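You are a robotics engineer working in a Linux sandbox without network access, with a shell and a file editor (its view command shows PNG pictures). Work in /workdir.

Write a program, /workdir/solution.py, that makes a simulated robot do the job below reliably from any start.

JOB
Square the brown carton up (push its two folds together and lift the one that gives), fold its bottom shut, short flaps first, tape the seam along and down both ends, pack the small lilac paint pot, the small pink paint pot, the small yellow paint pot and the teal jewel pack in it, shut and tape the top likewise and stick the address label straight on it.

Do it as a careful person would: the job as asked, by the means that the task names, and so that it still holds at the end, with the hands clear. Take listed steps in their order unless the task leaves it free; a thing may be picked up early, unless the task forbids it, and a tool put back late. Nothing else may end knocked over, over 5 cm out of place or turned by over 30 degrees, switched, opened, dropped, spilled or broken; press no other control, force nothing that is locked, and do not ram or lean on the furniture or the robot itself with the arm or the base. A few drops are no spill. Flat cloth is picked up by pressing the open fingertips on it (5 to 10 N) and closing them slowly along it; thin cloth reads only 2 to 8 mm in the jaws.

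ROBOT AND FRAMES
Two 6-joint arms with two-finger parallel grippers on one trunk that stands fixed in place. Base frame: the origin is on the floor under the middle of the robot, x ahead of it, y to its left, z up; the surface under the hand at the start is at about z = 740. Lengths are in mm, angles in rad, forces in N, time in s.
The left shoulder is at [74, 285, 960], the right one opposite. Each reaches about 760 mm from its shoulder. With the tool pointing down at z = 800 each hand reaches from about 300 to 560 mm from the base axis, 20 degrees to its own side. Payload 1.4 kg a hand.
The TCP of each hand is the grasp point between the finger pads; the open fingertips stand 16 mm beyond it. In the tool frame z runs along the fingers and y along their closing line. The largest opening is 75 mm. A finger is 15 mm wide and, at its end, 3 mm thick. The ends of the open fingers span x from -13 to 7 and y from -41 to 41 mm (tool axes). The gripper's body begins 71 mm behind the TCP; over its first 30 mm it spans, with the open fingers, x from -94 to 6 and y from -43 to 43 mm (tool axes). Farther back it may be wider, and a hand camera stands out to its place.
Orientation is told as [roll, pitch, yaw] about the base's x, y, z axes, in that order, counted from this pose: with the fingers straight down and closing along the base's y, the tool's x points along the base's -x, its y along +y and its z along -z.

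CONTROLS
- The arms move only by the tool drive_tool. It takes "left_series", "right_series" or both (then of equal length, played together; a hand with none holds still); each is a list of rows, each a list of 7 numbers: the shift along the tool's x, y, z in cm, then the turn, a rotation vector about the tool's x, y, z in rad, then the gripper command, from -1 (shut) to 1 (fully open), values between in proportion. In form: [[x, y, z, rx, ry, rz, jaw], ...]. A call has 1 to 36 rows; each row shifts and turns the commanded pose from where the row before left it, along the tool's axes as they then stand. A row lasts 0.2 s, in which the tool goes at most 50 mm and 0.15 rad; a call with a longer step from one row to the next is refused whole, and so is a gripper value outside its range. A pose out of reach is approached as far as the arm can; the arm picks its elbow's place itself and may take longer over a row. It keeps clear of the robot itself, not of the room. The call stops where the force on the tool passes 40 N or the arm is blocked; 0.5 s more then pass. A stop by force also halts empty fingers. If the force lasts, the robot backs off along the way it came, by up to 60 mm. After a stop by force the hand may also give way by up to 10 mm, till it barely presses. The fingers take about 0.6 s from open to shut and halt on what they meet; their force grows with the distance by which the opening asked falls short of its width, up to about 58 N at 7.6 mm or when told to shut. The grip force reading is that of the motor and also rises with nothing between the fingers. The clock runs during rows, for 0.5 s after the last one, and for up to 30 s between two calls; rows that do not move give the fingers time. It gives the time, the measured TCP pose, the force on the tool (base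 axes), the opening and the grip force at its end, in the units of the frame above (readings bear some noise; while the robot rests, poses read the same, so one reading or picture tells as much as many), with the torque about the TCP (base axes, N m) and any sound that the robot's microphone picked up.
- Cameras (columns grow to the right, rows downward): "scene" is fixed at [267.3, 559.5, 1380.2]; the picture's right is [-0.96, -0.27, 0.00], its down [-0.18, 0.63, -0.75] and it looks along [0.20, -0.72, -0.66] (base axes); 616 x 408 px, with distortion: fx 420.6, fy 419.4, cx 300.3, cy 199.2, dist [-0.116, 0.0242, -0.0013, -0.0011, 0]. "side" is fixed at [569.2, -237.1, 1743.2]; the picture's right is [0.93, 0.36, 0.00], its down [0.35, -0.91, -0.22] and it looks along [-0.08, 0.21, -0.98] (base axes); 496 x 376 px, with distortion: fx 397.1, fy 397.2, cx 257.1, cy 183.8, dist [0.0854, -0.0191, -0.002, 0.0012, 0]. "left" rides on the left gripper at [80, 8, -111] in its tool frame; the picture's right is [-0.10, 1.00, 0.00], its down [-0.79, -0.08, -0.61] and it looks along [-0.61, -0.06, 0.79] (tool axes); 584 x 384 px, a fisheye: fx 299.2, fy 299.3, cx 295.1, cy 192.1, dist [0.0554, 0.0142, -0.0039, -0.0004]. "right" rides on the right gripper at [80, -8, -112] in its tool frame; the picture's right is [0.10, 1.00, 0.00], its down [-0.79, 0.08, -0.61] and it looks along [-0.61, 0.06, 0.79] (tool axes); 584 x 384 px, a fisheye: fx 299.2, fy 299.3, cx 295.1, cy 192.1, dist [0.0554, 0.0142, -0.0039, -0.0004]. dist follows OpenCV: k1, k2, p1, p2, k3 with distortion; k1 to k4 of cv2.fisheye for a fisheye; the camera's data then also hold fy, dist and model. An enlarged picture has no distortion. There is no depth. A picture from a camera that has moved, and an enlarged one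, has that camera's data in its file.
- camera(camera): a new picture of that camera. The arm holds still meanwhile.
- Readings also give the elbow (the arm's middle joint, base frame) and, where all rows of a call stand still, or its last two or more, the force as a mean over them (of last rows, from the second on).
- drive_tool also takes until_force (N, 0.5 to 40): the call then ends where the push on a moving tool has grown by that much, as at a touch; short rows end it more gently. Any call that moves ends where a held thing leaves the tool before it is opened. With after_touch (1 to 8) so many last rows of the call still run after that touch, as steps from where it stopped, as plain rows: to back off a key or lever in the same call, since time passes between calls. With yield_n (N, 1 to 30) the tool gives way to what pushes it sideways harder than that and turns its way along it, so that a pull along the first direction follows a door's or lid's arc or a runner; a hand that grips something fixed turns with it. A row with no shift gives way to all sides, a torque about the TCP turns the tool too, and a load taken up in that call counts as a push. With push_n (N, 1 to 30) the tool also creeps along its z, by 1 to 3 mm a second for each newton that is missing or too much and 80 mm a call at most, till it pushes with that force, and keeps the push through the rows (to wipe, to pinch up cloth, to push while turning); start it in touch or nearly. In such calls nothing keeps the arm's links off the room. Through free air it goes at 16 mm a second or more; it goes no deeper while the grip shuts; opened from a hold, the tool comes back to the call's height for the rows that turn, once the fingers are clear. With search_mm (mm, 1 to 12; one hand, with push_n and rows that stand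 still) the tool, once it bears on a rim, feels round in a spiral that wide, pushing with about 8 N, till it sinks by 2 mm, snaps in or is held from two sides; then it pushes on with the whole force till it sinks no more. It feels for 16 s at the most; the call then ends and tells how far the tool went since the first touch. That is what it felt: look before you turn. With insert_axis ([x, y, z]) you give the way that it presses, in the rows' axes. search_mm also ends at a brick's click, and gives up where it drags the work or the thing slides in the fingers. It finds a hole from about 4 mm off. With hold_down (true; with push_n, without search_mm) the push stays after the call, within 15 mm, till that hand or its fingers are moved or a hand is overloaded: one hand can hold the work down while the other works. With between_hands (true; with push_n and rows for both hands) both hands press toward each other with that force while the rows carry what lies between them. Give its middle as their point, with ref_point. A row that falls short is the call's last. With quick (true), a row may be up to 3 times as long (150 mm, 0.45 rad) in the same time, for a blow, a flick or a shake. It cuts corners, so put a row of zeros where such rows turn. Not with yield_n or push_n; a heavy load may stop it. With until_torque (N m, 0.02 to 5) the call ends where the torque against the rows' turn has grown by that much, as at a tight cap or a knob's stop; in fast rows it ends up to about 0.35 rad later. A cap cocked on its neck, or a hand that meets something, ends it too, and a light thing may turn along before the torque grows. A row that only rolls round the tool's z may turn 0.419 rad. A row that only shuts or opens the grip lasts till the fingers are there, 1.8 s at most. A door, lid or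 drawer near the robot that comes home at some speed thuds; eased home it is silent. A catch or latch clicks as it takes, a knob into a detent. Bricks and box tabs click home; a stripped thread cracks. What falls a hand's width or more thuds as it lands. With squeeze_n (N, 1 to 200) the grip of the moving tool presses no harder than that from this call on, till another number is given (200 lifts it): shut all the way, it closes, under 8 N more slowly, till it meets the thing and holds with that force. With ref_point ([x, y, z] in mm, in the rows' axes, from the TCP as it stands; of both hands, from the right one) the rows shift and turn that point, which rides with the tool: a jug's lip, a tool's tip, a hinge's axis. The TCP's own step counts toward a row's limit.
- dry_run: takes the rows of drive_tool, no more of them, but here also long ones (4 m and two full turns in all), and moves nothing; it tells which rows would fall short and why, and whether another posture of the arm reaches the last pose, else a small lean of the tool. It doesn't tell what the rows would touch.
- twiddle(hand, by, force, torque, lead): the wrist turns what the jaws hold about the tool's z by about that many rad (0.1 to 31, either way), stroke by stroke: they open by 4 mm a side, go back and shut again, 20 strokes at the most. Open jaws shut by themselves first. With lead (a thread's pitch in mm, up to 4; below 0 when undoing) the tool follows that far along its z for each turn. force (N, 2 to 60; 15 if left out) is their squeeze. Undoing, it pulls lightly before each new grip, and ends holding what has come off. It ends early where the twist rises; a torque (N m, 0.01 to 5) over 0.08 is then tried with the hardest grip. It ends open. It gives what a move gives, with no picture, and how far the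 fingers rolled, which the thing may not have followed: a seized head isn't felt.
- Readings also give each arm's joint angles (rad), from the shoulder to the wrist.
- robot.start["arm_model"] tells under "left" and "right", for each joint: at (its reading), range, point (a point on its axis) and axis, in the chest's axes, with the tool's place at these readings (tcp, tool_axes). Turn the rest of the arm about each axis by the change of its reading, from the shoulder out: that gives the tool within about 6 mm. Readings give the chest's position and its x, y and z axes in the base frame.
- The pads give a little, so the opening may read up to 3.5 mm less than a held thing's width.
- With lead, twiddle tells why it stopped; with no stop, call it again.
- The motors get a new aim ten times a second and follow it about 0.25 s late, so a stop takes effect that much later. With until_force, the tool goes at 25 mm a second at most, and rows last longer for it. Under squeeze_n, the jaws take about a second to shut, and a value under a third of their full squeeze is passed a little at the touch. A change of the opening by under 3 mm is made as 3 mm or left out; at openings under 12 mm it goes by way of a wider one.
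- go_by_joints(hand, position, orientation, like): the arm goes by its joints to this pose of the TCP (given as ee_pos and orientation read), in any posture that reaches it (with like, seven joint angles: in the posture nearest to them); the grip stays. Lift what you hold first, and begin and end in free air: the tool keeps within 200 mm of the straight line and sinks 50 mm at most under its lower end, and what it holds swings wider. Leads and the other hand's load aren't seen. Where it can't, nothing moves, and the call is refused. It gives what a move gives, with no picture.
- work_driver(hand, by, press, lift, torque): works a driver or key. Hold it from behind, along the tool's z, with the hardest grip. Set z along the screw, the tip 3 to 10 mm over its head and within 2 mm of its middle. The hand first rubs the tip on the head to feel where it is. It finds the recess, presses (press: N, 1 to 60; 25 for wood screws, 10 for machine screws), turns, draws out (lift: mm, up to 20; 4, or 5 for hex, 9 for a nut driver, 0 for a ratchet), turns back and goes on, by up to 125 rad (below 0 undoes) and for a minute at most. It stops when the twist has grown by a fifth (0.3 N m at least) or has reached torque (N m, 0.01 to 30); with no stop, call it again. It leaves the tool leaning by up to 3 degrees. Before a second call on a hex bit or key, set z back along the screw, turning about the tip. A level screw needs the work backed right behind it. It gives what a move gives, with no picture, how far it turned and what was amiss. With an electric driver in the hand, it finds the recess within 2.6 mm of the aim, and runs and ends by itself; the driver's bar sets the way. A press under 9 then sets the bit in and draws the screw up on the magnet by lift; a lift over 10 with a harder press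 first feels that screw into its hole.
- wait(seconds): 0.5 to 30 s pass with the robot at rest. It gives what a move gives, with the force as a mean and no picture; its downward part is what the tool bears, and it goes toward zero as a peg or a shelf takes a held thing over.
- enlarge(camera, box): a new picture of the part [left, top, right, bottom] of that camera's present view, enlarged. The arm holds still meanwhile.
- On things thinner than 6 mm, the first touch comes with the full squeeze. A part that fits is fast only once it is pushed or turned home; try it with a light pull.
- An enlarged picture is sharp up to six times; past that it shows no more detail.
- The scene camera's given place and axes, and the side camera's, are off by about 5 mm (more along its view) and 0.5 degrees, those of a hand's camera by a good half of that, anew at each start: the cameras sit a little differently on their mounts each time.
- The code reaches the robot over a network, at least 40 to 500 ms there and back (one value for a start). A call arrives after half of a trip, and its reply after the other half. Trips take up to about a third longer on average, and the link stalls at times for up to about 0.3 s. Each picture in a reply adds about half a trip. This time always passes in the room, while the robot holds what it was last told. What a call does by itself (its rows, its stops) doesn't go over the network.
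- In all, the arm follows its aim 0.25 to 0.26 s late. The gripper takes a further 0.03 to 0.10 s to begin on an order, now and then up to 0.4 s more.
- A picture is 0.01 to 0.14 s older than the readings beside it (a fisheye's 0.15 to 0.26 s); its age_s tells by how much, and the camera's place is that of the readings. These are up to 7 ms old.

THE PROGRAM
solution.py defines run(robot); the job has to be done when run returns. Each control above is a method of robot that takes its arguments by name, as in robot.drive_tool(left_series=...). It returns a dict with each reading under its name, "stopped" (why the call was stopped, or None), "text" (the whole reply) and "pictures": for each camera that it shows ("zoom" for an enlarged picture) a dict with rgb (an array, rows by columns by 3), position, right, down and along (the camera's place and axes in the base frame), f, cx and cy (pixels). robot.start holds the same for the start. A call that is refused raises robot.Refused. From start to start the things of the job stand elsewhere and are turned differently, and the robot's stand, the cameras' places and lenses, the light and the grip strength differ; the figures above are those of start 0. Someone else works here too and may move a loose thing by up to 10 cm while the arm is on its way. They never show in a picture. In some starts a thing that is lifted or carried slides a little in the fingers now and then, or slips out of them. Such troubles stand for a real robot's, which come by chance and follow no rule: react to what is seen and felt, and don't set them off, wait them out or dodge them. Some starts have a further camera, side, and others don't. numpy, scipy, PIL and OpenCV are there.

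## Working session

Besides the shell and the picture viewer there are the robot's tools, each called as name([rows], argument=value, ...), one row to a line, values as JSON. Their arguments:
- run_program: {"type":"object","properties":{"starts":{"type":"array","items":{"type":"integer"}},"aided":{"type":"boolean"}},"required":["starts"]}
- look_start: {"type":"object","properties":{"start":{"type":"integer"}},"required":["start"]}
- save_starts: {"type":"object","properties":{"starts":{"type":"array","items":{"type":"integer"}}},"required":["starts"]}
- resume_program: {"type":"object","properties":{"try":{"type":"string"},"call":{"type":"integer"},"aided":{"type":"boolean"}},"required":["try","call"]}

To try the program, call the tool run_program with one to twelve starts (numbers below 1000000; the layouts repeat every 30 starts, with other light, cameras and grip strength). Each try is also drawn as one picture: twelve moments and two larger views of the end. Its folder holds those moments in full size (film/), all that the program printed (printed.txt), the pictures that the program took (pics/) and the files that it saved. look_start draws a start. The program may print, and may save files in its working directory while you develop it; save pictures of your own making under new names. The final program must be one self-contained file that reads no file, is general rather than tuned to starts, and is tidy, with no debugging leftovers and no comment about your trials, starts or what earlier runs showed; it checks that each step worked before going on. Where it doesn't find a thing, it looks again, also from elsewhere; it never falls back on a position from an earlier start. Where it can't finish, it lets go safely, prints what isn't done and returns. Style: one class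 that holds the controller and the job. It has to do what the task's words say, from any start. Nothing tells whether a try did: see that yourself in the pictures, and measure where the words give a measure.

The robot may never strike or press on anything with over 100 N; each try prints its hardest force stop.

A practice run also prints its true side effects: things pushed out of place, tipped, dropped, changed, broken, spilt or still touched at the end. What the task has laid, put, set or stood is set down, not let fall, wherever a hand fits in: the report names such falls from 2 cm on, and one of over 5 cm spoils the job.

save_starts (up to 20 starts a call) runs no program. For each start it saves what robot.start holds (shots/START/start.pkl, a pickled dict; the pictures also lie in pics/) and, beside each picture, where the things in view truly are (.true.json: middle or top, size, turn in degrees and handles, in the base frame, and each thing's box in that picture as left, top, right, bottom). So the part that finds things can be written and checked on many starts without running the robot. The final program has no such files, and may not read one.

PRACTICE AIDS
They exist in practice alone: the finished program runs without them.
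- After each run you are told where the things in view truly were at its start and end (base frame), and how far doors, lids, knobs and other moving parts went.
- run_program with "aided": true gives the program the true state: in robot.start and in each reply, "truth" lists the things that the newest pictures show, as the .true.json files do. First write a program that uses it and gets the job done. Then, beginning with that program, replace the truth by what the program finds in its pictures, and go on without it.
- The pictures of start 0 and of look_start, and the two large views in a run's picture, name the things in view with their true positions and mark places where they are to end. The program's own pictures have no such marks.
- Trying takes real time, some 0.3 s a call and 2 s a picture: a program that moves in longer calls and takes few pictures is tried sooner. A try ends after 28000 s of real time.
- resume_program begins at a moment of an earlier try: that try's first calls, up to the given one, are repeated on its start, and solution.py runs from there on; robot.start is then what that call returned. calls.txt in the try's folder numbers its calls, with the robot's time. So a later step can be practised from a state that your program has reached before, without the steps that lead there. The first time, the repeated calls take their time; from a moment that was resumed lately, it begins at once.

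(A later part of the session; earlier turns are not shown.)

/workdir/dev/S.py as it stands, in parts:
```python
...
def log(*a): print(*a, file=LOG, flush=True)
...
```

run_program(starts=[75,135,150,151,152,153,154,155,156,157,158,159], aided=true)

```text
start 75: the program ran to its end; ended at 580 s after 327 calls; force stops 0; side effects: none; picture: runs/126_start75/film.png
truly, at the start (base frame, mm): brown carton middle [283.0, 416.0, 742.0], turned -43.0 degrees; small lilac paint pot middle [522.0, 222.0, 759.0], turned 163.0 degrees; brown carton inside top [253.0, 384.0, 818.0], turned -43.0 degrees; small pink paint pot middle [722.0, 110.0, 759.0], turned 147.0 degrees; small yellow paint pot middle [487.0, 136.0, 759.0], turned -35.0 degrees; teal jewel pack middle [614.0, 128.0, 753.0], turned 94.0 degrees; address label middle [648.0, 282.0, 815.0], turned -30.0 degrees; brown carton left wall middle [258.0, 440.0, 748.0], turned to 2.0 degrees (shut 90.0, open 0.0); brown carton back wall middle [394.0, 315.0, 751.0], turned to 178.0 degrees (shut 90.0, open 0.0); brown carton front bottom flap middle [223.0, 351.0, 742.0], turned to 0.0 degrees (shut 90.0, open 0.0); brown carton left bottom flap middle [200.0, 378.0, 748.0], turned to 0.0 degrees (shut 90.0, open 0.0); brown carton back bottom flap middle [334.0, 250.0, 751.0], turned to 0.0 degrees (shut 90.0, open 0.0); brown carton front top flap middle [343.0, 482.0, 742.0], turned to 0.0 degrees (shut 90.0, open 0.0); brown carton left top flap middle [315.0, 503.0, 748.0], turned to 0.0 degrees (shut 90.0, open 0.0); brown carton back top flap middle [454.0, 381.0, 751.0], turned to 0.0 degrees (shut 90.0, open 0.0); brown carton right bottom flap middle [363.0, 229.0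, 744.0], turned to -0.0 degrees (shut 90.0, open 0.0)
truly, at the end (base frame, mm): brown carton middle [426.0, 107.0, 866.0], turned -50.0 degrees; small lilac paint pot middle [498.0, 522.0, 759.0], turned -161.0 degrees; brown carton inside top [485.0, 156.0, 911.0], turned -50.0 degrees; small pink paint pot middle [402.0, 462.0, 759.0], turned -171.0 degrees; small yellow paint pot middle [377.0, 639.0, 759.0], turned 33.0 degrees; teal jewel pack middle [439.0, 584.0, 753.0], turned -147.0 degrees; address label middle [648.0, 282.0, 815.0], turned -30.0 degrees; brown carton left bottom flap middle [424.0, 226.0, 951.0], turned to 0.5 degrees (shut 90.0, open 0.0); brown carton left wall middle [424.0, 227.0, 866.0], turned to 75.7 degrees (shut 90.0, open 0.0); brown carton left top flap middle [424.0, 227.0, 782.0], turned to -0.0 degrees (shut 90.0, open 0.0); brown carton front bottom flap middle [427.0, 107.0, 955.0], turned to 1.2 degrees (shut 90.0, open 0.0); red tape gun middle [194.0, 639.0, 769.0], turned 53.0 degrees; brown carton back bottom flap middle [564.0, 173.0, 955.0], turned to 0.5 degrees (shut 90.0, open 0.0); brown carton front top flap middle [426.0, 107.0, 778.0], turned to 0.6 degrees (shut 90.0, open 0.0); brown carton back wall middle [564.0, 174.0, 866.0], turned to 104.3 degrees (shut 90.0, open 0.0)
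truly, parts that move: brown carton left wall turns from 90 (shut) to 0 (open) degrees: 2 at the start, 2 to 135 on the way, 75.7 at the end; brown carton back wall turns from 90 (shut) to 0 (open) degrees: 178 at the start, 45 to 178 on the way, 104.3 at the end; brown carton front bottom flap turns from 90 (shut) to 0 (open) degrees: 0 at the start, 0 to 1.2 on the way, 1.2 at the end; brown carton left bottom flap turns from 90 (shut) to 0 (open) degrees: 0 at the start, 0 to 0.5 on the way, 0.5 at the end; brown carton back bottom flap turns from 90 (shut) to 0 (open) degrees: 0 at the start, 0 to 0.6 on the way, 0.5 at the end; brown carton front top flap turns from 90 (shut) to 0 (open) degrees: 0 at the start, 0 to 1.2 on the way, 0.6 at the end; brown carton left top flap turns from 90 (shut) to 0 (open) degrees: 0 at the start, 0 to 0 on the way, -0 at the end; brown carton back top flap turns from 90 (shut) to 0 (open) degrees: 0 at the start, 0 to 1.2 on the way, 0.7 at the end
Trying to shut and tape the bottom: the hands cannot get at the carton
Trying to shut and tape the bottom: the hands cannot get at the carton
Trying to shut and tape the bottom: the hands cannot get at the carton
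Not done: shut and tape the bottom, turn the carton over, pack the goods, shut and tape the top, stick the label on, put the tape gun back

start 135: the program ran to its end; ended at 622 s after 365 calls; force stops 0; side effects: none; picture: runs/126_start135/film.png
truly, at the start (base frame, mm): brown carton middle [283.0, 416.0, 742.0], turned -43.0 degrees; small lilac paint pot middle [522.0, 222.0, 759.0], turned 163.0 degrees; brown carton inside top [253.0, 384.0, 818.0], turned -43.0 degrees; small pink paint pot middle [722.0, 110.0, 759.0], turned 147.0 degrees; small yellow paint pot middle [487.0, 136.0, 759.0], turned -35.0 degrees; teal jewel pack middle [614.0, 128.0, 753.0], turned 94.0 degrees; address label middle [648.0, 282.0, 815.0], turned -30.0 degrees; brown carton front bottom flap middle [223.0, 351.0, 742.0], turned to 0.0 degrees (shut 90.0, open 0.0); brown carton left bottom flap middle [200.0, 378.0, 748.0], turned to 0.0 degrees (shut 90.0, open 0.0); brown carton back bottom flap middle [334.0, 250.0, 751.0], turned to 0.0 degrees (shut 90.0, open 0.0); brown carton left wall middle [258.0, 440.0, 748.0], turned to 2.0 degrees (shut 90.0, open 0.0); brown carton right bottom flap middle [363.0, 229.0, 744.0], turned to -0.0 degrees (shut 90.0, open 0.0); brown carton back wall middle [394.0, 315.0, 751.0], turned to 178.0 degrees (shut 90.0, open 0.0); brown carton front top flap middle [344.0, 482.0, 742.0], turned to 0.0 degrees (shut 90.0, open 0.0); brown carton left top flap middle [315.0, 503.0, 748.0], turned to 0.0 degrees (shut 90.0, open 0.0); brown carton back top flap middle [454.0, 381.0, 751.0], turned to 0.0 degrees (shut 90.0, open 0.0)
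truly, at the end (base frame, mm): brown carton middle [448.0, 294.0, 777.0], turned -71.0 degrees; small lilac paint pot middle [514.0, 539.0, 759.0], turned -160.0 degrees; small pink paint pot middle [288.0, 505.0, 759.0], turned -110.0 degrees; small yellow paint pot middle [358.0, 637.0, 759.0], turned 34.0 degrees; teal jewel pack middle [278.0, 579.0, 753.0], turned -98.0 degrees; address label middle [648.0, 282.0, 815.0], turned -30.0 degrees; brown carton left bottom flap middle [320.0, 347.0, 823.0], turned to 0.0 degrees (shut 90.0, open 0.0); brown carton back bottom flap middle [338.0, 216.0, 892.0], turned to 0.4 degrees (shut 90.0, open 0.0); brown carton left wall middle [396.0, 374.0, 849.0], turned to 75.5 degrees (shut 90.0, open 0.0); brown carton back wall middle [418.0, 243.0, 919.0], turned to 104.5 degrees (shut 90.0, open 0.0); brown carton left top flap middle [473.0, 401.0, 875.0], turned to -0.3 degrees (shut 90.0, open 0.0); brown carton back top flap middle [498.0, 271.0, 946.0], turned to 0.1 degrees (shut 90.0, open 0.0); brown carton front bottom flap middle [368.0, 266.0, 752.0], turned to 2.0 degrees (shut 90.0, open 0.0); brown carton right bottom flap middle [393.0, 136.0, 822.0], turned to 0.0 degrees (shut 90.0, open 0.0); red tape gun middle [194.0, 639.0, 769.0], turned 53.0 degrees; brown carton right wall middle [470.0, 163.0, 848.0], turned to 75.5 degrees (shut 90.0, open 0.0)
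truly, parts that move: brown carton front bottom flap turns from 90 (shut) to 0 (open) degrees: 0 at the start, 0 to 2 on the way, 2 at the end; brown carton left bottom flap turns from 90 (shut) to 0 (open) degrees: 0 at the start, 0 to 0.1 on the way, 0 at the end; brown carton back bottom flap turns from 90 (shut) to 0 (open) degrees: 0 at the start, 0 to 0.5 on the way, 0.4 at the end; brown carton left wall turns from 90 (shut) to 0 (open) degrees: 2 at the start, 2 to 135 on the way, 75.5 at the end; brown carton right bottom flap turns from 90 (shut) to 0 (open) degrees: -0 at the start, -0 to -0 on the way, 0 at the end; brown carton back wall turns from 90 (shut) to 0 (open) degrees: 178 at the start, 45 to 178 on the way, 104.5 at the end; brown carton front top flap turns from 90 (shut) to 0 (open) degrees: 0 at the start, 0 to 1.6 on the way, 1.6 at the end; brown carton left top flap turns from 90 (shut) to 0 (open) degrees: 0 at the start, -0.3 to 1.3 on the way, -0.3 at the end
Trying to square the carton up: the carton is not to be seen
Trying to shut and tape the bottom: there is no room on the table to work on the carton
Trying to shut and tape the bottom: there is no room on the table to work on the carton
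Trying to shut and tape the bottom: there is no room on the table to work on the carton
Not done: shut and tape the bottom, turn the carton over, pack the goods, shut and tape the top, stick the label on, put the tape gun back

start 150: the program ran to its end; ended at 1511 s after 1021 calls; force stops 0; side effects: none; picture: runs/126_start150/film.png
truly, at the start (base frame, mm): brown carton middle [452.0, 99.0, 742.0], turned -92.0 degrees; small lilac paint pot middle [462.0, -262.0, 759.0], turned 104.0 degrees; brown carton inside top [407.0, 101.0, 818.0], turned -92.0 degrees; small pink paint pot middle [363.0, -410.0, 759.0], turned 37.0 degrees; small yellow paint pot middle [531.0, -185.0, 759.0], turned -12.0 degrees; teal jewel pack middle [364.0, -325.0, 753.0], turned -93.0 degrees; address label middle [574.0, -289.0, 815.0], turned -91.0 degrees; brown carton front bottom flap middle [363.0, 102.0, 742.0], turned to 0.0 degrees (shut 90.0, open 0.0); brown carton back bottom flap middle [358.0, -47.0, 751.0], turned to 0.0 degrees (shut 90.0, open 0.0); brown carton left bottom flap middle [368.0, 137.0, 748.0], turned to 0.0 degrees (shut 90.0, open 0.0); brown carton right bottom flap middle [361.0, -83.0, 744.0], turned to -0.0 degrees (shut 90.0, open 0.0); brown carton back wall middle [447.0, -50.0, 751.0], turned to 178.0 degrees (shut 90.0, open 0.0); brown carton left wall middle [453.0, 135.0, 748.0], turned to 2.0 degrees (shut 90.0, open 0.0); brown carton front top flap middle [541.0, 96.0, 742.0], turned to 0.0 degrees (shut 90.0, open 0.0); brown carton left top flap middle [538.0, 132.0, 748.0], turned to 0.0 degrees (shut 90.0, open 0.0); brown carton back top flap middle [536.0, -53.0, 751.0], turned to 0.0 degrees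 (shut 90.0, open 0.0)
truly, at the end (base frame, mm): brown carton middle [422.0, -70.0, 792.0], turned -161.0 degrees; address label middle [411.0, -23.0, 845.0], turned -70.0 degrees; red tape gun middle [476.0, 324.0, 769.0], turned 8.0 degrees; brown carton back wall middle [368.0, 74.0, 792.0], turned to 91.4 degrees (shut 90.0, open 0.0); brown carton right top flap middle [325.0, -21.0, 839.0], turned to 89.9 degrees (shut 90.0, open 0.0); brown carton back top flap middle [381.0, 38.0, 843.0], turned to 90.2 degrees (shut 90.0, open 0.0); brown carton right wall middle [289.0, -35.0, 792.0], turned to 88.6 degrees (shut 90.0, open 0.0); brown carton front top flap middle [409.0, -34.0, 843.0], turned to 90.2 degrees (shut 90.0, open 0.0)
truly, parts that move: brown carton front bottom flap turns from 90 (shut) to 0 (open) degrees: 0 at the start, 0 to 90.5 on the way, 90 at the end; brown carton back bottom flap turns from 90 (shut) to 0 (open) degrees: 0 at the start, -0.2 to 90.4 on the way, 90 at the end; brown carton left bottom flap turns from 90 (shut) to 0 (open) degrees: 0 at the start, 0 to 165 on the way, 89.7 at the end; brown carton right bottom flap turns from 90 (shut) to 0 (open) degrees: -0 at the start, -0 to 161.6 on the way, 89.7 at the end; brown carton back wall turns from 90 (shut) to 0 (open) degrees: 178 at the start, 45 to 178 on the way, 91.4 at the end; brown carton left wall turns from 90 (shut) to 0 (open) degrees: 2 at the start, 2 to 135 on the way, 88.6 at the end; brown carton front top flap turns from 90 (shut) to 0 (open) degrees: 0 at the start, -3.7 to 90.2 on the way, 90.2 at the end; brown carton left top flap turns from 90 (shut) to 0 (open) degrees: 0 at the start, -1.6 to 164 on the way, 92.4 at the end
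The parcel is packed, taped and labelled.

start 151: the program ran to its end; ended at 1371 s after 936 calls; force stops 0; side effects: none; picture: runs/126_start151/film.png
truly, at the start (base frame, mm): small lilac paint pot middle [593.0, -219.0, 759.0], turned 5.0 degrees; brown carton inside top [476.0, 52.0, 818.0], turned -119.0 degrees; small pink paint pot middle [360.0, -230.0, 759.0], turned -63.0 degrees; small yellow paint pot middle [394.0, -416.0, 759.0], turned 32.0 degrees; teal jewel pack middle [297.0, -333.0, 753.0], turned 39.0 degrees; address label middle [562.0, -359.0, 815.0], turned -59.0 degrees; brown carton back bottom flap middle [365.0, -58.0, 751.0], turned to 0.0 degrees (shut 90.0, open 0.0); brown carton right bottom flap middle [352.0, -91.0, 744.0], turned to -0.0 degrees (shut 90.0, open 0.0); brown carton front bottom flap middle [437.0, 73.0, 742.0], turned to 0.0 degrees (shut 90.0, open 0.0); brown carton left bottom flap middle [458.0, 102.0, 748.0], turned to 0.0 degrees (shut 90.0, open 0.0); brown carton back wall middle [443.0, -101.0, 751.0], turned to 178.0 degrees (shut 90.0, open 0.0); brown carton right wall middle [426.0, -132.0, 744.0], turned to 2.0 degrees (shut 90.0, open 0.0); brown carton left wall middle [532.0, 61.0, 748.0], turned to 2.0 degrees (shut 90.0, open 0.0); brown carton back top flap middle [521.0, -143.0, 751.0], turned to 0.0 degrees (shut 90.0, open 0.0); red tape gun middle [392.0, 268.0, 769.0], turned 14.0 degrees; label feeder middle [584.0, -345.0, 777.0], turned -59.0 degrees
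truly, at the end (base frame, mm): brown carton middle [421.0, -82.0, 792.0], turned -141.0 degrees; address label middle [395.0, -43.0, 846.0], turned -51.0 degrees; red tape gun middle [393.0, 266.0, 769.0], turned 14.0 degrees; brown carton right wall middle [285.0, -93.0, 792.0], turned to 88.8 degrees (shut 90.0, open 0.0); brown carton right top flap middle [314.0, -69.0, 839.0], turned to 90.0 degrees (shut 90.0, open 0.0); brown carton front top flap middle [397.0, -52.0, 843.0], turned to 90.2 degrees (shut 90.0, open 0.0); brown carton back wall middle [323.0, 36.0, 792.0], turned to 91.2 degrees (shut 90.0, open 0.0); brown carton back top flap middle [347.0, 6.0, 843.0], turned to 90.3 degrees (shut 90.0, open 0.0); folded teal t-shirt middle [563.0, 495.0, 771.0], turned -89.0 degrees; label feeder middle [584.0, -345.0, 777.0], turned -59.0 degrees
truly, parts that move: brown carton back bottom flap turns from 90 (shut) to 0 (open) degrees: 0 at the start, 0 to 90.4 on the way, 90 at the end; brown carton right bottom flap turns from 90 (shut) to 0 (open) degrees: -0 at the start, -0 to 165.1 on the way, 89.8 at the end; brown carton front bottom flap turns from 90 (shut) to 0 (open) degrees: 0 at the start, 0 to 90.5 on the way, 90 at the end; brown carton left bottom flap turns from 90 (shut) to 0 (open) degrees: 0 at the start, 0 to 164.9 on the way, 89.7 at the end; brown carton back wall turns from 90 (shut) to 0 (open) degrees: 178 at the start, 45 to 178 on the way, 91.2 at the end; brown carton right wall turns from 90 (shut) to 0 (open) degrees: 2 at the start, 2 to 135 on the way, 88.8 at the end; brown carton left wall turns from 90 (shut) to 0 (open) degrees: 2 at the start, 2 to 135 on the way, 88.8 at the end; brown carton back top flap turns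 from 90 (shut) to 0 (open) degrees: 0 at the start, -1.3 to 90.4 on the way, 90.3 at the end
The parcel is packed, taped and labelled.

start 152: the program ran to its end; ended at 1713 s after 1055 calls; force stops 1, the hardest at 44 N; side effects: none; picture: runs/126_start152/film.png
truly, at the start (base frame, mm): brown carton middle [393.0, 5.0, 742.0], turned -90.0 degrees; small lilac paint pot middle [235.0, -481.0, 759.0], turned 37.0 degrees; brown carton inside top [348.0, 5.0, 818.0], turned -90.0 degrees; small pink paint pot middle [315.0, -387.0, 759.0], turned 103.0 degrees; small yellow paint pot middle [335.0, -298.0, 759.0], turned -67.0 degrees; teal jewel pack middle [221.0, -327.0, 753.0], turned -42.0 degrees; address label middle [417.0, -423.0, 815.0], turned -96.0 degrees; brown carton front bottom flap middle [304.0, 5.0, 742.0], turned to 0.0 degrees (shut 90.0, open 0.0); brown carton left bottom flap middle [308.0, 40.0, 748.0], turned to 0.0 degrees (shut 90.0, open 0.0); brown carton back bottom flap middle [304.0, -145.0, 751.0], turned to 0.0 degrees (shut 90.0, open 0.0); brown carton left wall middle [393.0, 40.0, 748.0], turned to 2.0 degrees (shut 90.0, open 0.0); brown carton right bottom flap middle [308.0, -180.0, 744.0], turned to -0.0 degrees (shut 90.0, open 0.0); brown carton back wall middle [393.0, -145.0, 751.0], turned to 178.0 degrees (shut 90.0, open 0.0); label feeder middle [442.0, -425.0, 777.0], turned -96.0 degrees; brown carton left top flap middle [478.0, 40.0, 748.0], turned to 0.0 degrees (shut 90.0, open 0.0); brown carton front top flap middle [482.0, 5.0, 742.0], turned to 0.0 degrees (shut 90.0, open 0.0)
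truly, at the end (base frame, mm): brown carton middle [426.0, -50.0, 792.0], turned -165.0 degrees; address label middle [418.0, -6.0, 845.0], turned -76.0 degrees; label feeder middle [442.0, -426.0, 777.0], turned -96.0 degrees; red tape gun middle [367.0, 213.0, 769.0], turned 7.0 degrees; folded teal t-shirt middle [513.0, 446.0, 771.0], turned -89.0 degrees; brown carton back wall middle [382.0, 97.0, 792.0], turned to 91.5 degrees (shut 90.0, open 0.0); brown carton back top flap middle [392.0, 60.0, 843.0], turned to 90.2 degrees (shut 90.0, open 0.0); folded teal t-shirt middle [523.0, 450.0, 750.0], turned -91.0 degrees; brown carton right top flap middle [333.0, 5.0, 839.0], turned to 89.9 degrees (shut 90.0, open 0.0); brown carton right wall middle [296.0, -6.0, 792.0], turned to 88.5 degrees (shut 90.0, open 0.0); brown carton front top flap middle [416.0, -13.0, 843.0], turned to 90.2 degrees (shut 90.0, open 0.0)
truly, parts that move: brown carton front bottom flap turns from 90 (shut) to 0 (open) degrees: 0 at the start, -0.5 to 90.5 on the way, 90 at the end; brown carton left bottom flap turns from 90 (shut) to 0 (open) degrees: 0 at the start, 0 to 165.5 on the way, 89.7 at the end; brown carton back bottom flap turns from 90 (shut) to 0 (open) degrees: 0 at the start, -1.1 to 90.3 on the way, 90 at the end; brown carton left wall turns from 90 (shut) to 0 (open) degrees: 2 at the start, 2 to 135 on the way, 88.5 at the end; brown carton right bottom flap turns from 90 (shut) to 0 (open) degrees: -0 at the start, -0 to 159.9 on the way, 89.7 at the end; brown carton back wall turns from 90 (shut) to 0 (open) degrees: 178 at the start, 45 to 178 on the way, 91.5 at the end; brown carton left top flap turns from 90 (shut) to 0 (open) degrees: 0 at the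 start, -1.4 to 166.5 on the way, 94.3 at the end; brown carton front top flap turns from 90 (shut) to 0 (open) degrees: 0 at the start, -0.7 to 90.2 on the way, 90.2 at the end
The parcel is packed, taped and labelled.

start 153: the program ran to its end; ended at 1605 s after 1013 calls; force stops 0; side effects: none; picture: runs/126_start153/film.png
truly, at the start (base frame, mm): brown carton middle [462.0, 19.0, 742.0], turned -74.0 degrees; small lilac paint pot middle [311.0, -366.0, 759.0], turned -4.0 degrees; brown carton inside top [419.0, 6.0, 818.0], turned -74.0 degrees; small pink paint pot middle [309.0, -106.0, 759.0], turned 124.0 degrees; small yellow paint pot middle [409.0, -323.0, 759.0], turned -69.0 degrees; teal jewel pack middle [489.0, -413.0, 753.0], turned 106.0 degrees; address label middle [599.0, -373.0, 815.0], turned -57.0 degrees; brown carton left bottom flap middle [371.0, 29.0, 748.0], turned to 0.0 degrees (shut 90.0, open 0.0); brown carton front bottom flap middle [377.0, -6.0, 742.0], turned to 0.0 degrees (shut 90.0, open 0.0); brown carton left wall middle [452.0, 52.0, 748.0], turned to 2.0 degrees (shut 90.0, open 0.0); brown carton back bottom flap middle [418.0, -150.0, 751.0], turned to 0.0 degrees (shut 90.0, open 0.0); brown carton right bottom flap middle [431.0, -183.0, 744.0], turned to -0.0 degrees (shut 90.0, open 0.0); label feeder middle [621.0, -359.0, 777.0], turned -57.0 degrees; brown carton back wall middle [503.0, -126.0, 751.0], turned to 178.0 degrees (shut 90.0, open 0.0); brown carton left top flap middle [534.0, 76.0, 748.0], turned to 0.0 degrees (shut 90.0, open 0.0); brown carton front top flap middle [547.0, 43.0, 742.0], turned to 0.0 degrees (shut 90.0, open 0.0)
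truly, at the end (base frame, mm): brown carton middle [438.0, -67.0, 792.0], turned -152.0 degrees; address label middle [424.0, -22.0, 845.0], turned -64.0 degrees; red tape gun middle [502.0, 275.0, 769.0], turned 13.0 degrees; brown carton right wall middle [303.0, -51.0, 792.0], turned to 89.5 degrees (shut 90.0, open 0.0); brown carton right top flap middle [336.0, -33.0, 832.0], turned to 101.5 degrees (shut 90.0, open 0.0); brown carton back wall middle [366.0, 69.0, 792.0], turned to 90.5 degrees (shut 90.0, open 0.0); brown carton back top flap middle [383.0, 35.0, 843.0], turned to 90.7 degrees (shut 90.0, open 0.0); brown carton front top flap middle [421.0, -33.0, 843.0], turned to 90.6 degrees (shut 90.0, open 0.0)
truly, parts that move: brown carton left bottom flap turns from 90 (shut) to 0 (open) degrees: 0 at the start, 0 to 158.2 on the way, 89.7 at the end; brown carton front bottom flap turns from 90 (shut) to 0 (open) degrees: 0 at the start, -1.8 to 90.4 on the way, 90 at the end; brown carton left wall turns from 90 (shut) to 0 (open) degrees: 2 at the start, 2 to 135 on the way, 89.5 at the end; brown carton back bottom flap turns from 90 (shut) to 0 (open) degrees: 0 at the start, -0.6 to 90.3 on the way, 90 at the end; brown carton right bottom flap turns from 90 (shut) to 0 (open) degrees: -0 at the start, -0 to 168.2 on the way, 89.7 at the end; brown carton back wall turns from 90 (shut) to 0 (open) degrees: 178 at the start, 45 to 178 on the way, 90.5 at the end; brown carton left top flap turns from 90 (shut) to 0 (open) degrees: 0 at the start, -1.2 to 134.2 on the way, 95.2 at the end; brown carton front top flap turns from 90 (shut) to 0 (open) degrees: 0 at the start, -0.7 to 90.8 on the way, 90.6 at the end
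The parcel is packed, taped and labelled.

start 154: the program ran to its end; ended at 1929 s after 1151 calls; force stops 0; side effects: none; picture: runs/126_start154/film.png
truly, at the start (base frame, mm): brown carton middle [438.0, 133.0, 742.0], turned -25.0 degrees; small lilac paint pot middle [756.0, -102.0, 759.0], turned -118.0 degrees; brown carton inside top [419.0, 93.0, 818.0], turned -25.0 degrees; small pink paint pot middle [520.0, -124.0, 759.0], turned -40.0 degrees; small yellow paint pot middle [607.0, -240.0, 759.0], turned 138.0 degrees; teal jewel pack middle [704.0, -155.0, 753.0], turned 127.0 degrees; address label middle [768.0, 24.0, 815.0], turned -61.0 degrees; brown carton left bottom flap middle [370.0, 71.0, 748.0], turned to 0.0 degrees (shut 90.0, open 0.0); brown carton front bottom flap middle [400.0, 53.0, 742.0], turned to 0.0 degrees (shut 90.0, open 0.0); brown carton left wall middle [406.0, 148.0, 748.0], turned to 2.0 degrees (shut 90.0, open 0.0); brown carton left top flap middle [442.0, 225.0, 748.0], turned to 0.0 degrees (shut 90.0, open 0.0); brown carton front top flap middle [476.0, 213.0, 742.0], turned to 0.0 degrees (shut 90.0, open 0.0); brown carton back bottom flap middle [535.0, -11.0, 751.0], turned to 0.0 degrees (shut 90.0, open 0.0); brown carton back wall middle [573.0, 69.0, 751.0], turned to 178.0 degrees (shut 90.0, open 0.0); red tape gun middle [272.0, 377.0, 769.0], turned 57.0 degrees; brown carton right bottom flap middle [569.0, -23.0, 744.0], turned to -0.0 degrees (shut 90.0, open 0.0)
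truly, at the end (base frame, mm): brown carton middle [446.0, -30.0, 792.0], turned -152.0 degrees; address label middle [424.0, 14.0, 845.0], turned -61.0 degrees; red tape gun middle [272.0, 376.0, 769.0], turned 55.0 degrees; folded teal t-shirt middle [189.0, 607.0, 771.0], turned -44.0 degrees; folded teal t-shirt middle [193.0, 617.0, 750.0], turned -46.0 degrees; brown carton back wall middle [371.0, 104.0, 792.0], turned to 91.8 degrees (shut 90.0, open 0.0); brown carton back top flap middle [388.0, 70.0, 843.0], turned to 90.2 degrees (shut 90.0, open 0.0); brown carton right top flap middle [343.0, 4.0, 839.0], turned to 89.9 degrees (shut 90.0, open 0.0); brown carton right wall middle [309.0, -15.0, 792.0], turned to 88.2 degrees (shut 90.0, open 0.0); brown carton left top flap middle [474.0, 71.0, 839.0], turned to 89.9 degrees (shut 90.0, open 0.0)
truly, parts that move: brown carton left bottom flap turns from 90 (shut) to 0 (open) degrees: 0 at the start, -0.1 to 163.5 on the way, 89.7 at the end; brown carton front bottom flap turns from 90 (shut) to 0 (open) degrees: 0 at the start, -0.7 to 90.5 on the way, 90 at the end; brown carton left wall turns from 90 (shut) to 0 (open) degrees: 2 at the start, 2 to 135 on the way, 88.2 at the end; brown carton left top flap turns from 90 (shut) to 0 (open) degrees: 0 at the start, -1.5 to 149.1 on the way, 89.9 at the end; brown carton front top flap turns from 90 (shut) to 0 (open) degrees: 0 at the start, -3.5 to 90.3 on the way, 90.2 at the end; brown carton back bottom flap turns from 90 (shut) to 0 (open) degrees: 0 at the start, -1.7 to 90.5 on the way, 90 at the end; brown carton back wall turns from 90 (shut) to 0 (open) degrees: 178 at the start, 45 to 178 on the way, 91.8 at the end; brown carton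 right bottom flap turns from 90 (shut) to 0 (open) degrees: -0 at the start, -0 to 167.9 on the way, 89.7 at the end
The parcel is packed, taped and labelled.

start 155: the program ran to its end; ended at 1487 s after 976 calls; force stops 0; side effects: none; picture: runs/126_start155/film.png
truly, at the start (base frame, mm): brown carton middle [497.0, 46.0, 742.0], turned -98.0 degrees; small lilac paint pot middle [520.0, -411.0, 759.0], turned -120.0 degrees; brown carton inside top [453.0, 53.0, 818.0], turned -98.0 degrees; small pink paint pot middle [468.0, -244.0, 759.0], turned -13.0 degrees; small yellow paint pot middle [339.0, -269.0, 759.0], turned -89.0 degrees; teal jewel pack middle [257.0, -114.0, 753.0], turned 6.0 degrees; address label middle [554.0, -297.0, 815.0], turned -83.0 degrees; brown carton front bottom flap middle [409.0, 59.0, 742.0], turned to 0.0 degrees (shut 90.0, open 0.0); brown carton back bottom flap middle [387.0, -89.0, 751.0], turned to 0.0 degrees (shut 90.0, open 0.0); brown carton left bottom flap middle [418.0, 93.0, 748.0], turned to 0.0 degrees (shut 90.0, open 0.0); brown carton left wall middle [502.0, 81.0, 748.0], turned to 2.0 degrees (shut 90.0, open 0.0); brown carton back wall middle [475.0, -102.0, 751.0], turned to 178.0 degrees (shut 90.0, open 0.0); brown carton left top flap middle [586.0, 69.0, 748.0], turned to 0.0 degrees (shut 90.0, open 0.0); brown carton front top flap middle [585.0, 34.0, 742.0], turned to 0.0 degrees (shut 90.0, open 0.0); brown carton back top flap middle [563.0, -115.0, 751.0], turned to 0.0 degrees (shut 90.0, open 0.0); label feeder middle [580.0, -294.0, 777.0], turned -83.0 degrees
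truly, at the end (base frame, mm): brown carton middle [430.0, -63.0, 792.0], turned -157.0 degrees; address label middle [411.0, -21.0, 845.0], turned -68.0 degrees; red tape gun middle [481.0, 324.0, 769.0], turned 6.0 degrees; brown carton back wall middle [366.0, 77.0, 792.0], turned to 91.6 degrees (shut 90.0, open 0.0); brown carton back top flap middle [381.0, 41.0, 843.0], turned to 90.3 degrees (shut 90.0, open 0.0); brown carton right top flap middle [330.0, -21.0, 839.0], turned to 90.7 degrees (shut 90.0, open 0.0); brown carton right wall middle [295.0, -37.0, 792.0], turned to 88.4 degrees (shut 90.0, open 0.0); brown carton front top flap middle [415.0, -28.0, 843.0], turned to 90.0 degrees (shut 90.0, open 0.0)
truly, parts that move: brown carton front bottom flap turns from 90 (shut) to 0 (open) degrees: 0 at the start, 0 to 90.6 on the way, 90 at the end; brown carton back bottom flap turns from 90 (shut) to 0 (open) degrees: 0 at the start, -0.3 to 90.4 on the way, 90 at the end; brown carton left bottom flap turns from 90 (shut) to 0 (open) degrees: 0 at the start, 0 to 164.9 on the way, 89.7 at the end; brown carton left wall turns from 90 (shut) to 0 (open) degrees: 2 at the start, 2 to 135 on the way, 88.4 at the end; brown carton back wall turns from 90 (shut) to 0 (open) degrees: 178 at the start, 45 to 178 on the way, 91.6 at the end; brown carton left top flap turns from 90 (shut) to 0 (open) degrees: 0 at the start, -1.9 to 149.1 on the way, 90 at the end; brown carton front top flap turns from 90 (shut) to 0 (open) degrees: 0 at the start, -3.9 to 90.1 on the way, 90 at the end; brown carton back top flap turns from 90 (shut) to 0 (open) degrees: 0 at the start, -1.1 to 90.4 on the way, 90.3 at the end
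The parcel is packed, taped and labelled.

start 156: the program ran to its end; ended at 894 s after 455 calls; force stops 0; side effects: none; picture: runs/126_start156/film.png
truly, at the start (base frame, mm): brown carton middle [415.0, 189.0, 742.0], turned -31.0 degrees; small lilac paint pot middle [619.0, -125.0, 759.0], turned 147.0 degrees; brown carton inside top [392.0, 151.0, 818.0], turned -31.0 degrees; small pink paint pot middle [710.0, -63.0, 759.0], turned 49.0 degrees; small yellow paint pot middle [661.0, -215.0, 759.0], turned -105.0 degrees; teal jewel pack middle [533.0, -152.0, 753.0], turned 50.0 degrees; address label middle [735.0, 49.0, 815.0], turned -63.0 degrees; brown carton left bottom flap middle [341.0, 134.0, 748.0], turned to 0.0 degrees (shut 90.0, open 0.0); brown carton front bottom flap middle [370.0, 113.0, 742.0], turned to 0.0 degrees (shut 90.0, open 0.0); brown carton left wall middle [385.0, 207.0, 748.0], turned to 2.0 degrees (shut 90.0, open 0.0); brown carton left top flap middle [428.0, 280.0, 748.0], turned to 0.0 degrees (shut 90.0, open 0.0); brown carton back bottom flap middle [498.0, 36.0, 751.0], turned to 0.0 degrees (shut 90.0, open 0.0); brown carton front top flap middle [461.0, 265.0, 742.0], turned to 0.0 degrees (shut 90.0, open 0.0); brown carton back wall middle [544.0, 112.0, 751.0], turned to 178.0 degrees (shut 90.0, open 0.0); brown carton right bottom flap middle [531.0, 21.0, 744.0], turned to -0.0 degrees (shut 90.0, open 0.0); red tape gun middle [274.0, 373.0, 769.0], turned 53.0 degrees
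truly, at the end (base frame, mm): brown carton middle [459.0, 110.0, 742.0], turned -67.0 degrees; small lilac paint pot middle [627.0, -276.0, 759.0], turned 162.0 degrees; brown carton inside top [418.0, 93.0, 818.0], turned -67.0 degrees; small pink paint pot middle [710.0, -63.0, 759.0], turned 49.0 degrees; small yellow paint pot middle [661.0, -215.0, 759.0], turned -105.0 degrees; teal jewel pack middle [564.0, -216.0, 753.0], turned 9.0 degrees; address label middle [735.0, 49.0, 815.0], turned -63.0 degrees; brown carton left wall middle [416.0, 213.0, 819.0], turned to 89.4 degrees (shut 90.0, open 0.0); brown carton right wall middle [503.0, 7.0, 819.0], turned to 89.4 degrees (shut 90.0, open 0.0); brown carton right bottom flap middle [425.0, -27.0, 818.0], turned to -1.4 degrees (shut 90.0, open 0.0); brown carton left bottom flap middle [337.0, 182.0, 819.0], turned to -3.5 degrees (shut 90.0, open 0.0); brown carton left top flap middle [495.0, 246.0, 819.0], turned to 0.0 degrees (shut 90.0, open 0.0); brown carton right top flap middle [581.0, 39.0, 818.0], turned to 0.2 degrees (shut 90.0, open 0.0); brown carton front bottom flap middle [377.0, 76.0, 745.0], turned to 5.2 degrees (shut 90.0, open 0.0); brown carton back wall middle [460.0, 109.0, 895.0], turned to 90.6 degrees (shut 90.0, open 0.0); brown carton front top flap middle [541.0, 145.0, 742.0], turned to 0.1 degrees (shut 90.0, open 0.0)
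truly, parts that move: brown carton left bottom flap turns from 90 (shut) to 0 (open) degrees: 0 at the start, -18.2 to 0.1 on the way, -3.5 at the end; brown carton front bottom flap turns from 90 (shut) to 0 (open) degrees: 0 at the start, 0 to 19.3 on the way, 5.2 at the end; brown carton left wall turns from 90 (shut) to 0 (open) degrees: 2 at the start, 2 to 135 on the way, 89.4 at the end; brown carton left top flap turns from 90 (shut) to 0 (open) degrees: 0 at the start, 0 to 7.9 on the way, 0 at the end; brown carton back bottom flap turns from 90 (shut) to 0 (open) degrees: 0 at the start, -15.3 to 1.7 on the way, -2 at the end; brown carton front top flap turns from 90 (shut) to 0 (open) degrees: 0 at the start, 0 to 1 on the way, 0.1 at the end; brown carton back wall turns from 90 (shut) to 0 (open) degrees: 178 at the start, 45 to 178 on the way, 90.6 at the end; brown carton right bottom flap turns from 90 (shut) to 0 (open) degrees: -0 at the start, -1.8 to 6.5 on the way, -1.4 at the end
Trying to square the carton up: the right hand cannot get at the blank
Trying to square the carton up: the right hand cannot get at the blank
dev cap reached

start 157: the program ran to its end; ended at 1205 s after 729 calls; force stops 1, the hardest at 40 N; side effects: none; picture: runs/126_start157/film.png
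truly, at the start (base frame, mm): brown carton middle [493.0, 55.0, 742.0], turned -90.0 degrees; small lilac paint pot middle [398.0, -348.0, 759.0], turned 105.0 degrees; brown carton inside top [448.0, 55.0, 818.0], turned -90.0 degrees; small pink paint pot middle [651.0, -298.0, 759.0], turned -106.0 degrees; small yellow paint pot middle [520.0, -483.0, 759.0], turned -19.0 degrees; teal jewel pack middle [346.0, -465.0, 753.0], turned 157.0 degrees; address label middle [510.0, -283.0, 815.0], turned -84.0 degrees; brown carton front bottom flap middle [404.0, 55.0, 742.0], turned to 0.0 degrees (shut 90.0, open 0.0); brown carton left bottom flap middle [408.0, 90.0, 748.0], turned to 0.0 degrees (shut 90.0, open 0.0); brown carton back bottom flap middle [404.0, -95.0, 751.0], turned to 0.0 degrees (shut 90.0, open 0.0); brown carton left wall middle [493.0, 90.0, 748.0], turned to 2.0 degrees (shut 90.0, open 0.0); brown carton back wall middle [493.0, -95.0, 751.0], turned to 178.0 degrees (shut 90.0, open 0.0); label feeder middle [536.0, -281.0, 777.0], turned -84.0 degrees; brown carton left top flap middle [578.0, 90.0, 748.0], turned to 0.0 degrees (shut 90.0, open 0.0); brown carton front top flap middle [582.0, 55.0, 742.0], turned to 0.0 degrees (shut 90.0, open 0.0); brown carton back top flap middle [582.0, -95.0, 751.0], turned to 0.0 degrees (shut 90.0, open 0.0)
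truly, at the end (base frame, mm): brown carton middle [407.0, -32.0, 866.0], turned -59.0 degrees; small lilac paint pot middle [398.0, -348.0, 759.0], turned 105.0 degrees; brown carton inside top [473.0, 8.0, 911.0], turned -59.0 degrees; small pink paint pot middle [651.0, -298.0, 759.0], turned -106.0 degrees; small yellow paint pot middle [520.0, -483.0, 759.0], turned -19.0 degrees; teal jewel pack middle [346.0, -465.0, 753.0], turned 157.0 degrees; address label middle [510.0, -283.0, 815.0], turned -84.0 degrees; brown carton left wall middle [427.0, 76.0, 866.0], turned to 67.1 degrees (shut 90.0, open 0.0); brown carton right wall middle [540.0, -117.0, 866.0], turned to 67.1 degrees (shut 90.0, open 0.0); brown carton right top flap middle [540.0, -117.0, 782.0], turned to -0.0 degrees (shut 90.0, open 0.0); brown carton left top flap middle [427.0, 75.0, 782.0], turned to 1.2 degrees (shut 90.0, open 0.0); brown carton left bottom flap middle [427.0, 76.0, 951.0], turned to 0.0 degrees (shut 90.0, open 0.0); brown carton right bottom flap middle [540.0, -117.0, 951.0], turned to -0.0 degrees (shut 90.0, open 0.0); brown carton back wall middle [559.0, -9.0, 866.0], turned to 112.9 degrees (shut 90.0, open 0.0); brown carton front top flap middle [408.0, -31.0, 778.0], turned to 0.5 degrees (shut 90.0, open 0.0); brown carton back top flap middle [559.0, -9.0, 778.0], turned to -0.5 degrees (shut 90.0, open 0.0)
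truly, parts that move: brown carton front bottom flap turns from 90 (shut) to 0 (open) degrees: 0 at the start, 0 to 0.2 on the way, 0.2 at the end; brown carton left bottom flap turns from 90 (shut) to 0 (open) degrees: 0 at the start, 0 to 0 on the way, 0 at the end; brown carton back bottom flap turns from 90 (shut) to 0 (open) degrees: 0 at the start, 0 to 0 on the way, -0 at the end; brown carton left wall turns from 90 (shut) to 0 (open) degrees: 2 at the start, 2 to 135 on the way, 67.1 at the end; brown carton back wall turns from 90 (shut) to 0 (open) degrees: 178 at the start, 45 to 178 on the way, 112.9 at the end; brown carton left top flap turns from 90 (shut) to 0 (open) degrees: 0 at the start, 0 to 1.3 on the way, 1.2 at the end; brown carton front top flap turns from 90 (shut) to 0 (open) degrees: 0 at the start, 0 to 1.1 on the way, 0.5 at the end; brown carton back top flap turns from 90 (shut) to 0 (open) degrees: 0 at the start, -0.7 to 0.2 on the way, -0.5 at the end
Trying to shut and tape the bottom: the right hand cannot get at the carton
dev cap reached

start 158: the program ran to its end; ended at 1406 s after 953 calls; force stops 0; side effects: none; picture: runs/126_start158/film.png
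truly, at the start (base frame, mm): brown carton middle [425.0, 34.0, 742.0], turned -79.0 degrees; small lilac paint pot middle [389.0, -259.0, 759.0], turned 164.0 degrees; brown carton inside top [382.0, 25.0, 818.0], turned -79.0 degrees; small pink paint pot middle [260.0, -297.0, 759.0], turned 79.0 degrees; small yellow paint pot middle [266.0, -145.0, 759.0], turned -57.0 degrees; teal jewel pack middle [436.0, -356.0, 753.0], turned 71.0 degrees; address label middle [537.0, -324.0, 815.0], turned -97.0 degrees; brown carton left bottom flap middle [335.0, 52.0, 748.0], turned to 0.0 degrees (shut 90.0, open 0.0); brown carton front bottom flap middle [338.0, 16.0, 742.0], turned to 0.0 degrees (shut 90.0, open 0.0); brown carton back bottom flap middle [367.0, -131.0, 751.0], turned to 0.0 degrees (shut 90.0, open 0.0); brown carton left wall middle [419.0, 68.0, 748.0], turned to 2.0 degrees (shut 90.0, open 0.0); brown carton back wall middle [455.0, -113.0, 751.0], turned to 178.0 degrees (shut 90.0, open 0.0); brown carton left top flap middle [502.0, 85.0, 748.0], turned to 0.0 degrees (shut 90.0, open 0.0); brown carton front top flap middle [513.0, 51.0, 742.0], turned to 0.0 degrees (shut 90.0, open 0.0); label feeder middle [563.0, -327.0, 777.0], turned -97.0 degrees; brown carton back top flap middle [542.0, -96.0, 751.0], turned to 0.0 degrees (shut 90.0, open 0.0)
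truly, at the end (base frame, mm): brown carton middle [419.0, -48.0, 792.0], turned -158.0 degrees; address label middle [401.0, -6.0, 845.0], turned -67.0 degrees; red tape gun middle [436.0, 316.0, 769.0], turned 8.0 degrees; brown carton back wall middle [359.0, 93.0, 792.0], turned to 91.4 degrees (shut 90.0, open 0.0); brown carton back top flap middle [373.0, 58.0, 843.0], turned to 90.3 degrees (shut 90.0, open 0.0); brown carton right top flap middle [320.0, -4.0, 838.0], turned to 92.5 degrees (shut 90.0, open 0.0); brown carton right wall middle [285.0, -19.0, 792.0], turned to 88.6 degrees (shut 90.0, open 0.0); label feeder middle [563.0, -327.0, 777.0], turned -97.0 degrees
truly, parts that move: brown carton left bottom flap turns from 90 (shut) to 0 (open) degrees: 0 at the start, 0 to 162.9 on the way, 89.8 at the end; brown carton front bottom flap turns from 90 (shut) to 0 (open) degrees: 0 at the start, -1.5 to 90.4 on the way, 90 at the end; brown carton back bottom flap turns from 90 (shut) to 0 (open) degrees: 0 at the start, -1.5 to 90.4 on the way, 90 at the end; brown carton left wall turns from 90 (shut) to 0 (open) degrees: 2 at the start, 2 to 135 on the way, 88.6 at the end; brown carton back wall turns from 90 (shut) to 0 (open) degrees: 178 at the start, 45 to 178 on the way, 91.4 at the end; brown carton left top flap turns from 90 (shut) to 0 (open) degrees: 0 at the start, -1.7 to 149.1 on the way, 90.2 at the end; brown carton front top flap turns from 90 (shut) to 0 (open) degrees: 0 at the start, 0 to 90.4 on the way, 90.3 at the end; brown carton back top flap turns from 90 (shut) to 0 (open) degrees: 0 at the start, -2.1 to 90.5 on the way, 90.3 at the end
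The parcel is packed, taped and labelled.

start 159: the program ran to its end; ended at 1390 s after 917 calls; force stops 0; side effects: none; picture: runs/126_start159/film.png
truly, at the start (base frame, mm): brown carton middle [451.0, -1.0, 742.0], turned -104.0 degrees; small lilac paint pot middle [574.0, -399.0, 759.0], turned -88.0 degrees; brown carton inside top [408.0, 10.0, 818.0], turned -104.0 degrees; small pink paint pot middle [415.0, -318.0, 759.0], turned 46.0 degrees; small yellow paint pot middle [251.0, -391.0, 759.0], turned -180.0 degrees; teal jewel pack middle [292.0, -300.0, 753.0], turned 9.0 degrees; address label middle [572.0, -283.0, 815.0], turned -95.0 degrees; brown carton back bottom flap middle [328.0, -124.0, 751.0], turned to 0.0 degrees (shut 90.0, open 0.0); brown carton front bottom flap middle [365.0, 21.0, 742.0], turned to 0.0 degrees (shut 90.0, open 0.0); brown carton left bottom flap middle [378.0, 54.0, 748.0], turned to 0.0 degrees (shut 90.0, open 0.0); brown carton right bottom flap middle [323.0, -159.0, 744.0], turned to -0.0 degrees (shut 90.0, open 0.0); brown carton back wall middle [414.0, -146.0, 751.0], turned to 178.0 degrees (shut 90.0, open 0.0); brown carton left wall middle [460.0, 33.0, 748.0], turned to 2.0 degrees (shut 90.0, open 0.0); brown carton back top flap middle [500.0, -169.0, 751.0], turned to 0.0 degrees (shut 90.0, open 0.0); brown carton front top flap middle [537.0, -23.0, 742.0], turned to 0.0 degrees (shut 90.0, open 0.0); brown carton left top flap middle [542.0, 12.0, 748.0], turned to 0.0 degrees (shut 90.0, open 0.0)
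truly, at the end (base frame, mm): brown carton middle [425.0, -44.0, 792.0], turned -156.0 degrees; address label middle [410.0, 1.0, 845.0], turned -67.0 degrees; red tape gun middle [392.0, 266.0, 769.0], turned 10.0 degrees; brown carton back wall middle [360.0, 96.0, 792.0], turned to 91.3 degrees (shut 90.0, open 0.0); brown carton back top flap middle [376.0, 61.0, 843.0], turned to 90.3 degrees (shut 90.0, open 0.0); brown carton right top flap middle [325.0, -3.0, 839.0], turned to 90.0 degrees (shut 90.0, open 0.0); brown carton right wall middle [290.0, -19.0, 792.0], turned to 88.7 degrees (shut 90.0, open 0.0); folded teal t-shirt middle [563.0, 495.0, 771.0], turned -89.0 degrees; brown carton left top flap middle [460.0, 55.0, 837.0], turned to 92.9 degrees (shut 90.0, open 0.0)
truly, parts that move: brown carton back bottom flap turns from 90 (shut) to 0 (open) degrees: 0 at the start, -1.5 to 90.4 on the way, 90 at the end; brown carton front bottom flap turns from 90 (shut) to 0 (open) degrees: 0 at the start, -1.5 to 90.5 on the way, 90 at the end; brown carton left bottom flap turns from 90 (shut) to 0 (open) degrees: 0 at the start, 0 to 163.4 on the way, 89.7 at the end; brown carton right bottom flap turns from 90 (shut) to 0 (open) degrees: -0 at the start, -0 to 162.6 on the way, 89.7 at the end; brown carton back wall turns from 90 (shut) to 0 (open) degrees: 178 at the start, 45 to 178 on the way, 91.3 at the end; brown carton left wall turns from 90 (shut) to 0 (open) degrees: 2 at the start, 2 to 135 on the way, 88.7 at the end; brown carton back top flap turns from 90 (shut) to 0 (open) degrees: 0 at the start, -0.9 to 90.4 on the way, 90.3 at the end; brown carton front top flap turns from 90 (shut) to 0 (open) degrees: 0 at the start, 0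 to 90.4 on the way, 90.1 at the end
The parcel is packed, taped and labelled.
```

```bash
cd /workdir; cp v/final_121.py solution.py; cat > dev/ev.sh <<'E'
#!/bin/bash
# ev.sh run pattern maxlines
grep -E "note:|!!|station \(|$2" /workdir/runs/$1/log.txt | sed 's/  */ /g; s/\. / /g; s/\.\]/]/g; s/\[ /[/g' | cut -c1-${W:-120} | head -${3:-60}
E
chmod +x dev/ev.sh; dev/ev.sh 126_start156 "> (open_blank|slide_blank|tip_up|relocate|draw_in)|saw (blank|carton|upended)" 70
```

```text
#30 saw blank (409 187 149°) [2] m0.88 err [-5.5 -2.5] 0.2°
 station (425 120 118°) via (349 126 149°)
#30 t44 > relocate jewel pack 0
#54 t101 > slide_blank (349 126 149°)
#60 saw blank (411 186 149°) [1] m0.93 err [-4.5 -2.9] 0.5°
#70 saw blank (360 138 159°) [2] m0.90 err [-5.4 -0.4] 0.3°
 station (400 95 94°) 
#70 t120 > relocate lilac pot 0
#96 t154 > slide_blank (400 95 94°)
#102 saw blank (360 138 159°) [1] m0.89 err [-4.5 -0.3] 0.0°
#112 saw blank (420 79 89°) [2] m0.88 err [-5.5 -0.6] 0.4°
 station (420 79 89°) stay
#112 t177 > open_blank 25
#118 saw blank (420 75 90°) [2] m0.86 err [-6.3 -4.8] 0.6°
#135 saw blank (420 86 88°) [1] m0.87 err [-5.2 -1.3] 0.6°
 station (425 120 118°) 
#135 t209 > slide_blank (425 120 118°)
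#141 saw blank (420 83 87°) [2] m0.86 err [-5.2 -3.6] 0.1°
#151 saw blank (431 128 118°) [2] m0.90 err [-5.2 -0.4] -0.0°
 station (431 128 118°) stay
#151 t229 > open_blank 25
#157 saw blank (430 126 118°) [1] m0.94 err [-6 -2.1] 0.4°
#174 saw blank (426 136 117°) [21] m0.87 err [-5.5 -0.7] -0.0°
#174 t262 > open_blank 85
#180 saw blank (428 134 116°) [22] m0.91 err [-4.2 -3.2] -0.6°
#205 saw blank (440 132 115°) [88] m0.80 err [-3.8 -0.2] -0.3°
#205 t365 > tip_up
#211 saw blank (440 130 115°) [88] m0.89
#225 saw blank (440 130 115°) [88] m0.89 err [-48.1 -68.4] -0.3°
#231 saw blank (485 198 115°) [77] m0.79 err [-2.7 -0.2] 0.3°
#231 t397 > tip_up
#237 saw blank (484 223 120°) [52] m0.82 err [-3.7 0.6] -1.2°
!! TROUBLE square the carton up Trouble('the right hand cannot get at the blank') [('erect', 1877), ('tip_up', 1836), ('
 station (400 95 118°) via (453 254 118°)
#240 t421 > slide_blank (453 254 118°)
#246 saw blank (484 231 119°) [61] m0.88 err [-3.4 0.4] 0.2°
#252 saw blank (484 232 119°) [61] m0.85 err [-2.7 0.9] -0.3°
#263 saw blank (442 249 125°) [18] m0.88 err [-2.8 -2.3] 0.5°
 station (425 95 134°) via (382 189 134°)
#263 t462 > slide_blank (382 189 134°)
#269 saw blank (441 250 125°) [18] m0.93 err [-3.5 -1.4] 0.4°
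#279 saw blank (395 208 138°) [17] m0.79 err [-4.5 -0.1] -0.9°
 station (400 95 118°) via (363 176 138°)
#279 t512 > slide_blank (363 176 138°)
#285 saw blank (394 207 139°) [17] m0.87 err [-5.5 -0.6] -0.3°
#295 saw blank (369 180 139°) [17] m0.84 err [-4.7 0.4] -0.4°
 station (425 120 118°) 
#295 t541 > slide_blank (425 120 118°)
#301 saw blank (371 179 138°) [16] m0.88 err [-2.8 -0.7] -0.5°
#311 saw blank (455 117 111°) [17] m0.86 err [-5.3 -0.7] 0.0°
 station (455 117 111°) stay
#311 t562 > open_blank 85
#317 saw blank (455 115 111°) [17] m0.95 err [-5.1 -2.8] 0.1°
#342 saw blank (463 111 111°) [90] m0.80 err [-2.3 0.4] 0.5°
#342 t668 > tip_up
#348 saw blank (461 110 110°) [90] m0.91
#361 saw blank (461 110 110°) [90] m0.91 err [-45.7 -68.3] -0.6°
#367 saw blank (505 177 111°) [76] m0.82 err [-2.2 -1.3] -0.4°
#367 t698 > tip_up
#373 saw blank (507 189 115°) [59] m0.87 err [-3.9 -0.9] -0.1°
#379 saw blank (514 203 118°) [56] m0.86 err [-3.2 -0.7] -0.1°
!! TROUBLE square the carton up Trouble('the right hand cannot get at the blank') [('erect', 1877), ('tip_up', 1836), ('
 station (400 95 118°) 
#382 t725 > slide_blank (400 95 118°)
#388 saw blank (514 204 118°) [61] m0.82 err [-2.9 -0.2] -0.0°
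#398 saw blank (393 112 121°) [17] m0.87 err [-4.9 -1.3] 0.4°
 station (425 120 118°) 
#398 t756 > slide_blank (425 120 118°)
#404 saw blank (394 109 122°) [16] m0.84 err [-4.5 -4 ] 0.7°
#414 saw blank (448 121 116°) [16] m0.86 err [-4.6 -0.5] -0.3°
```

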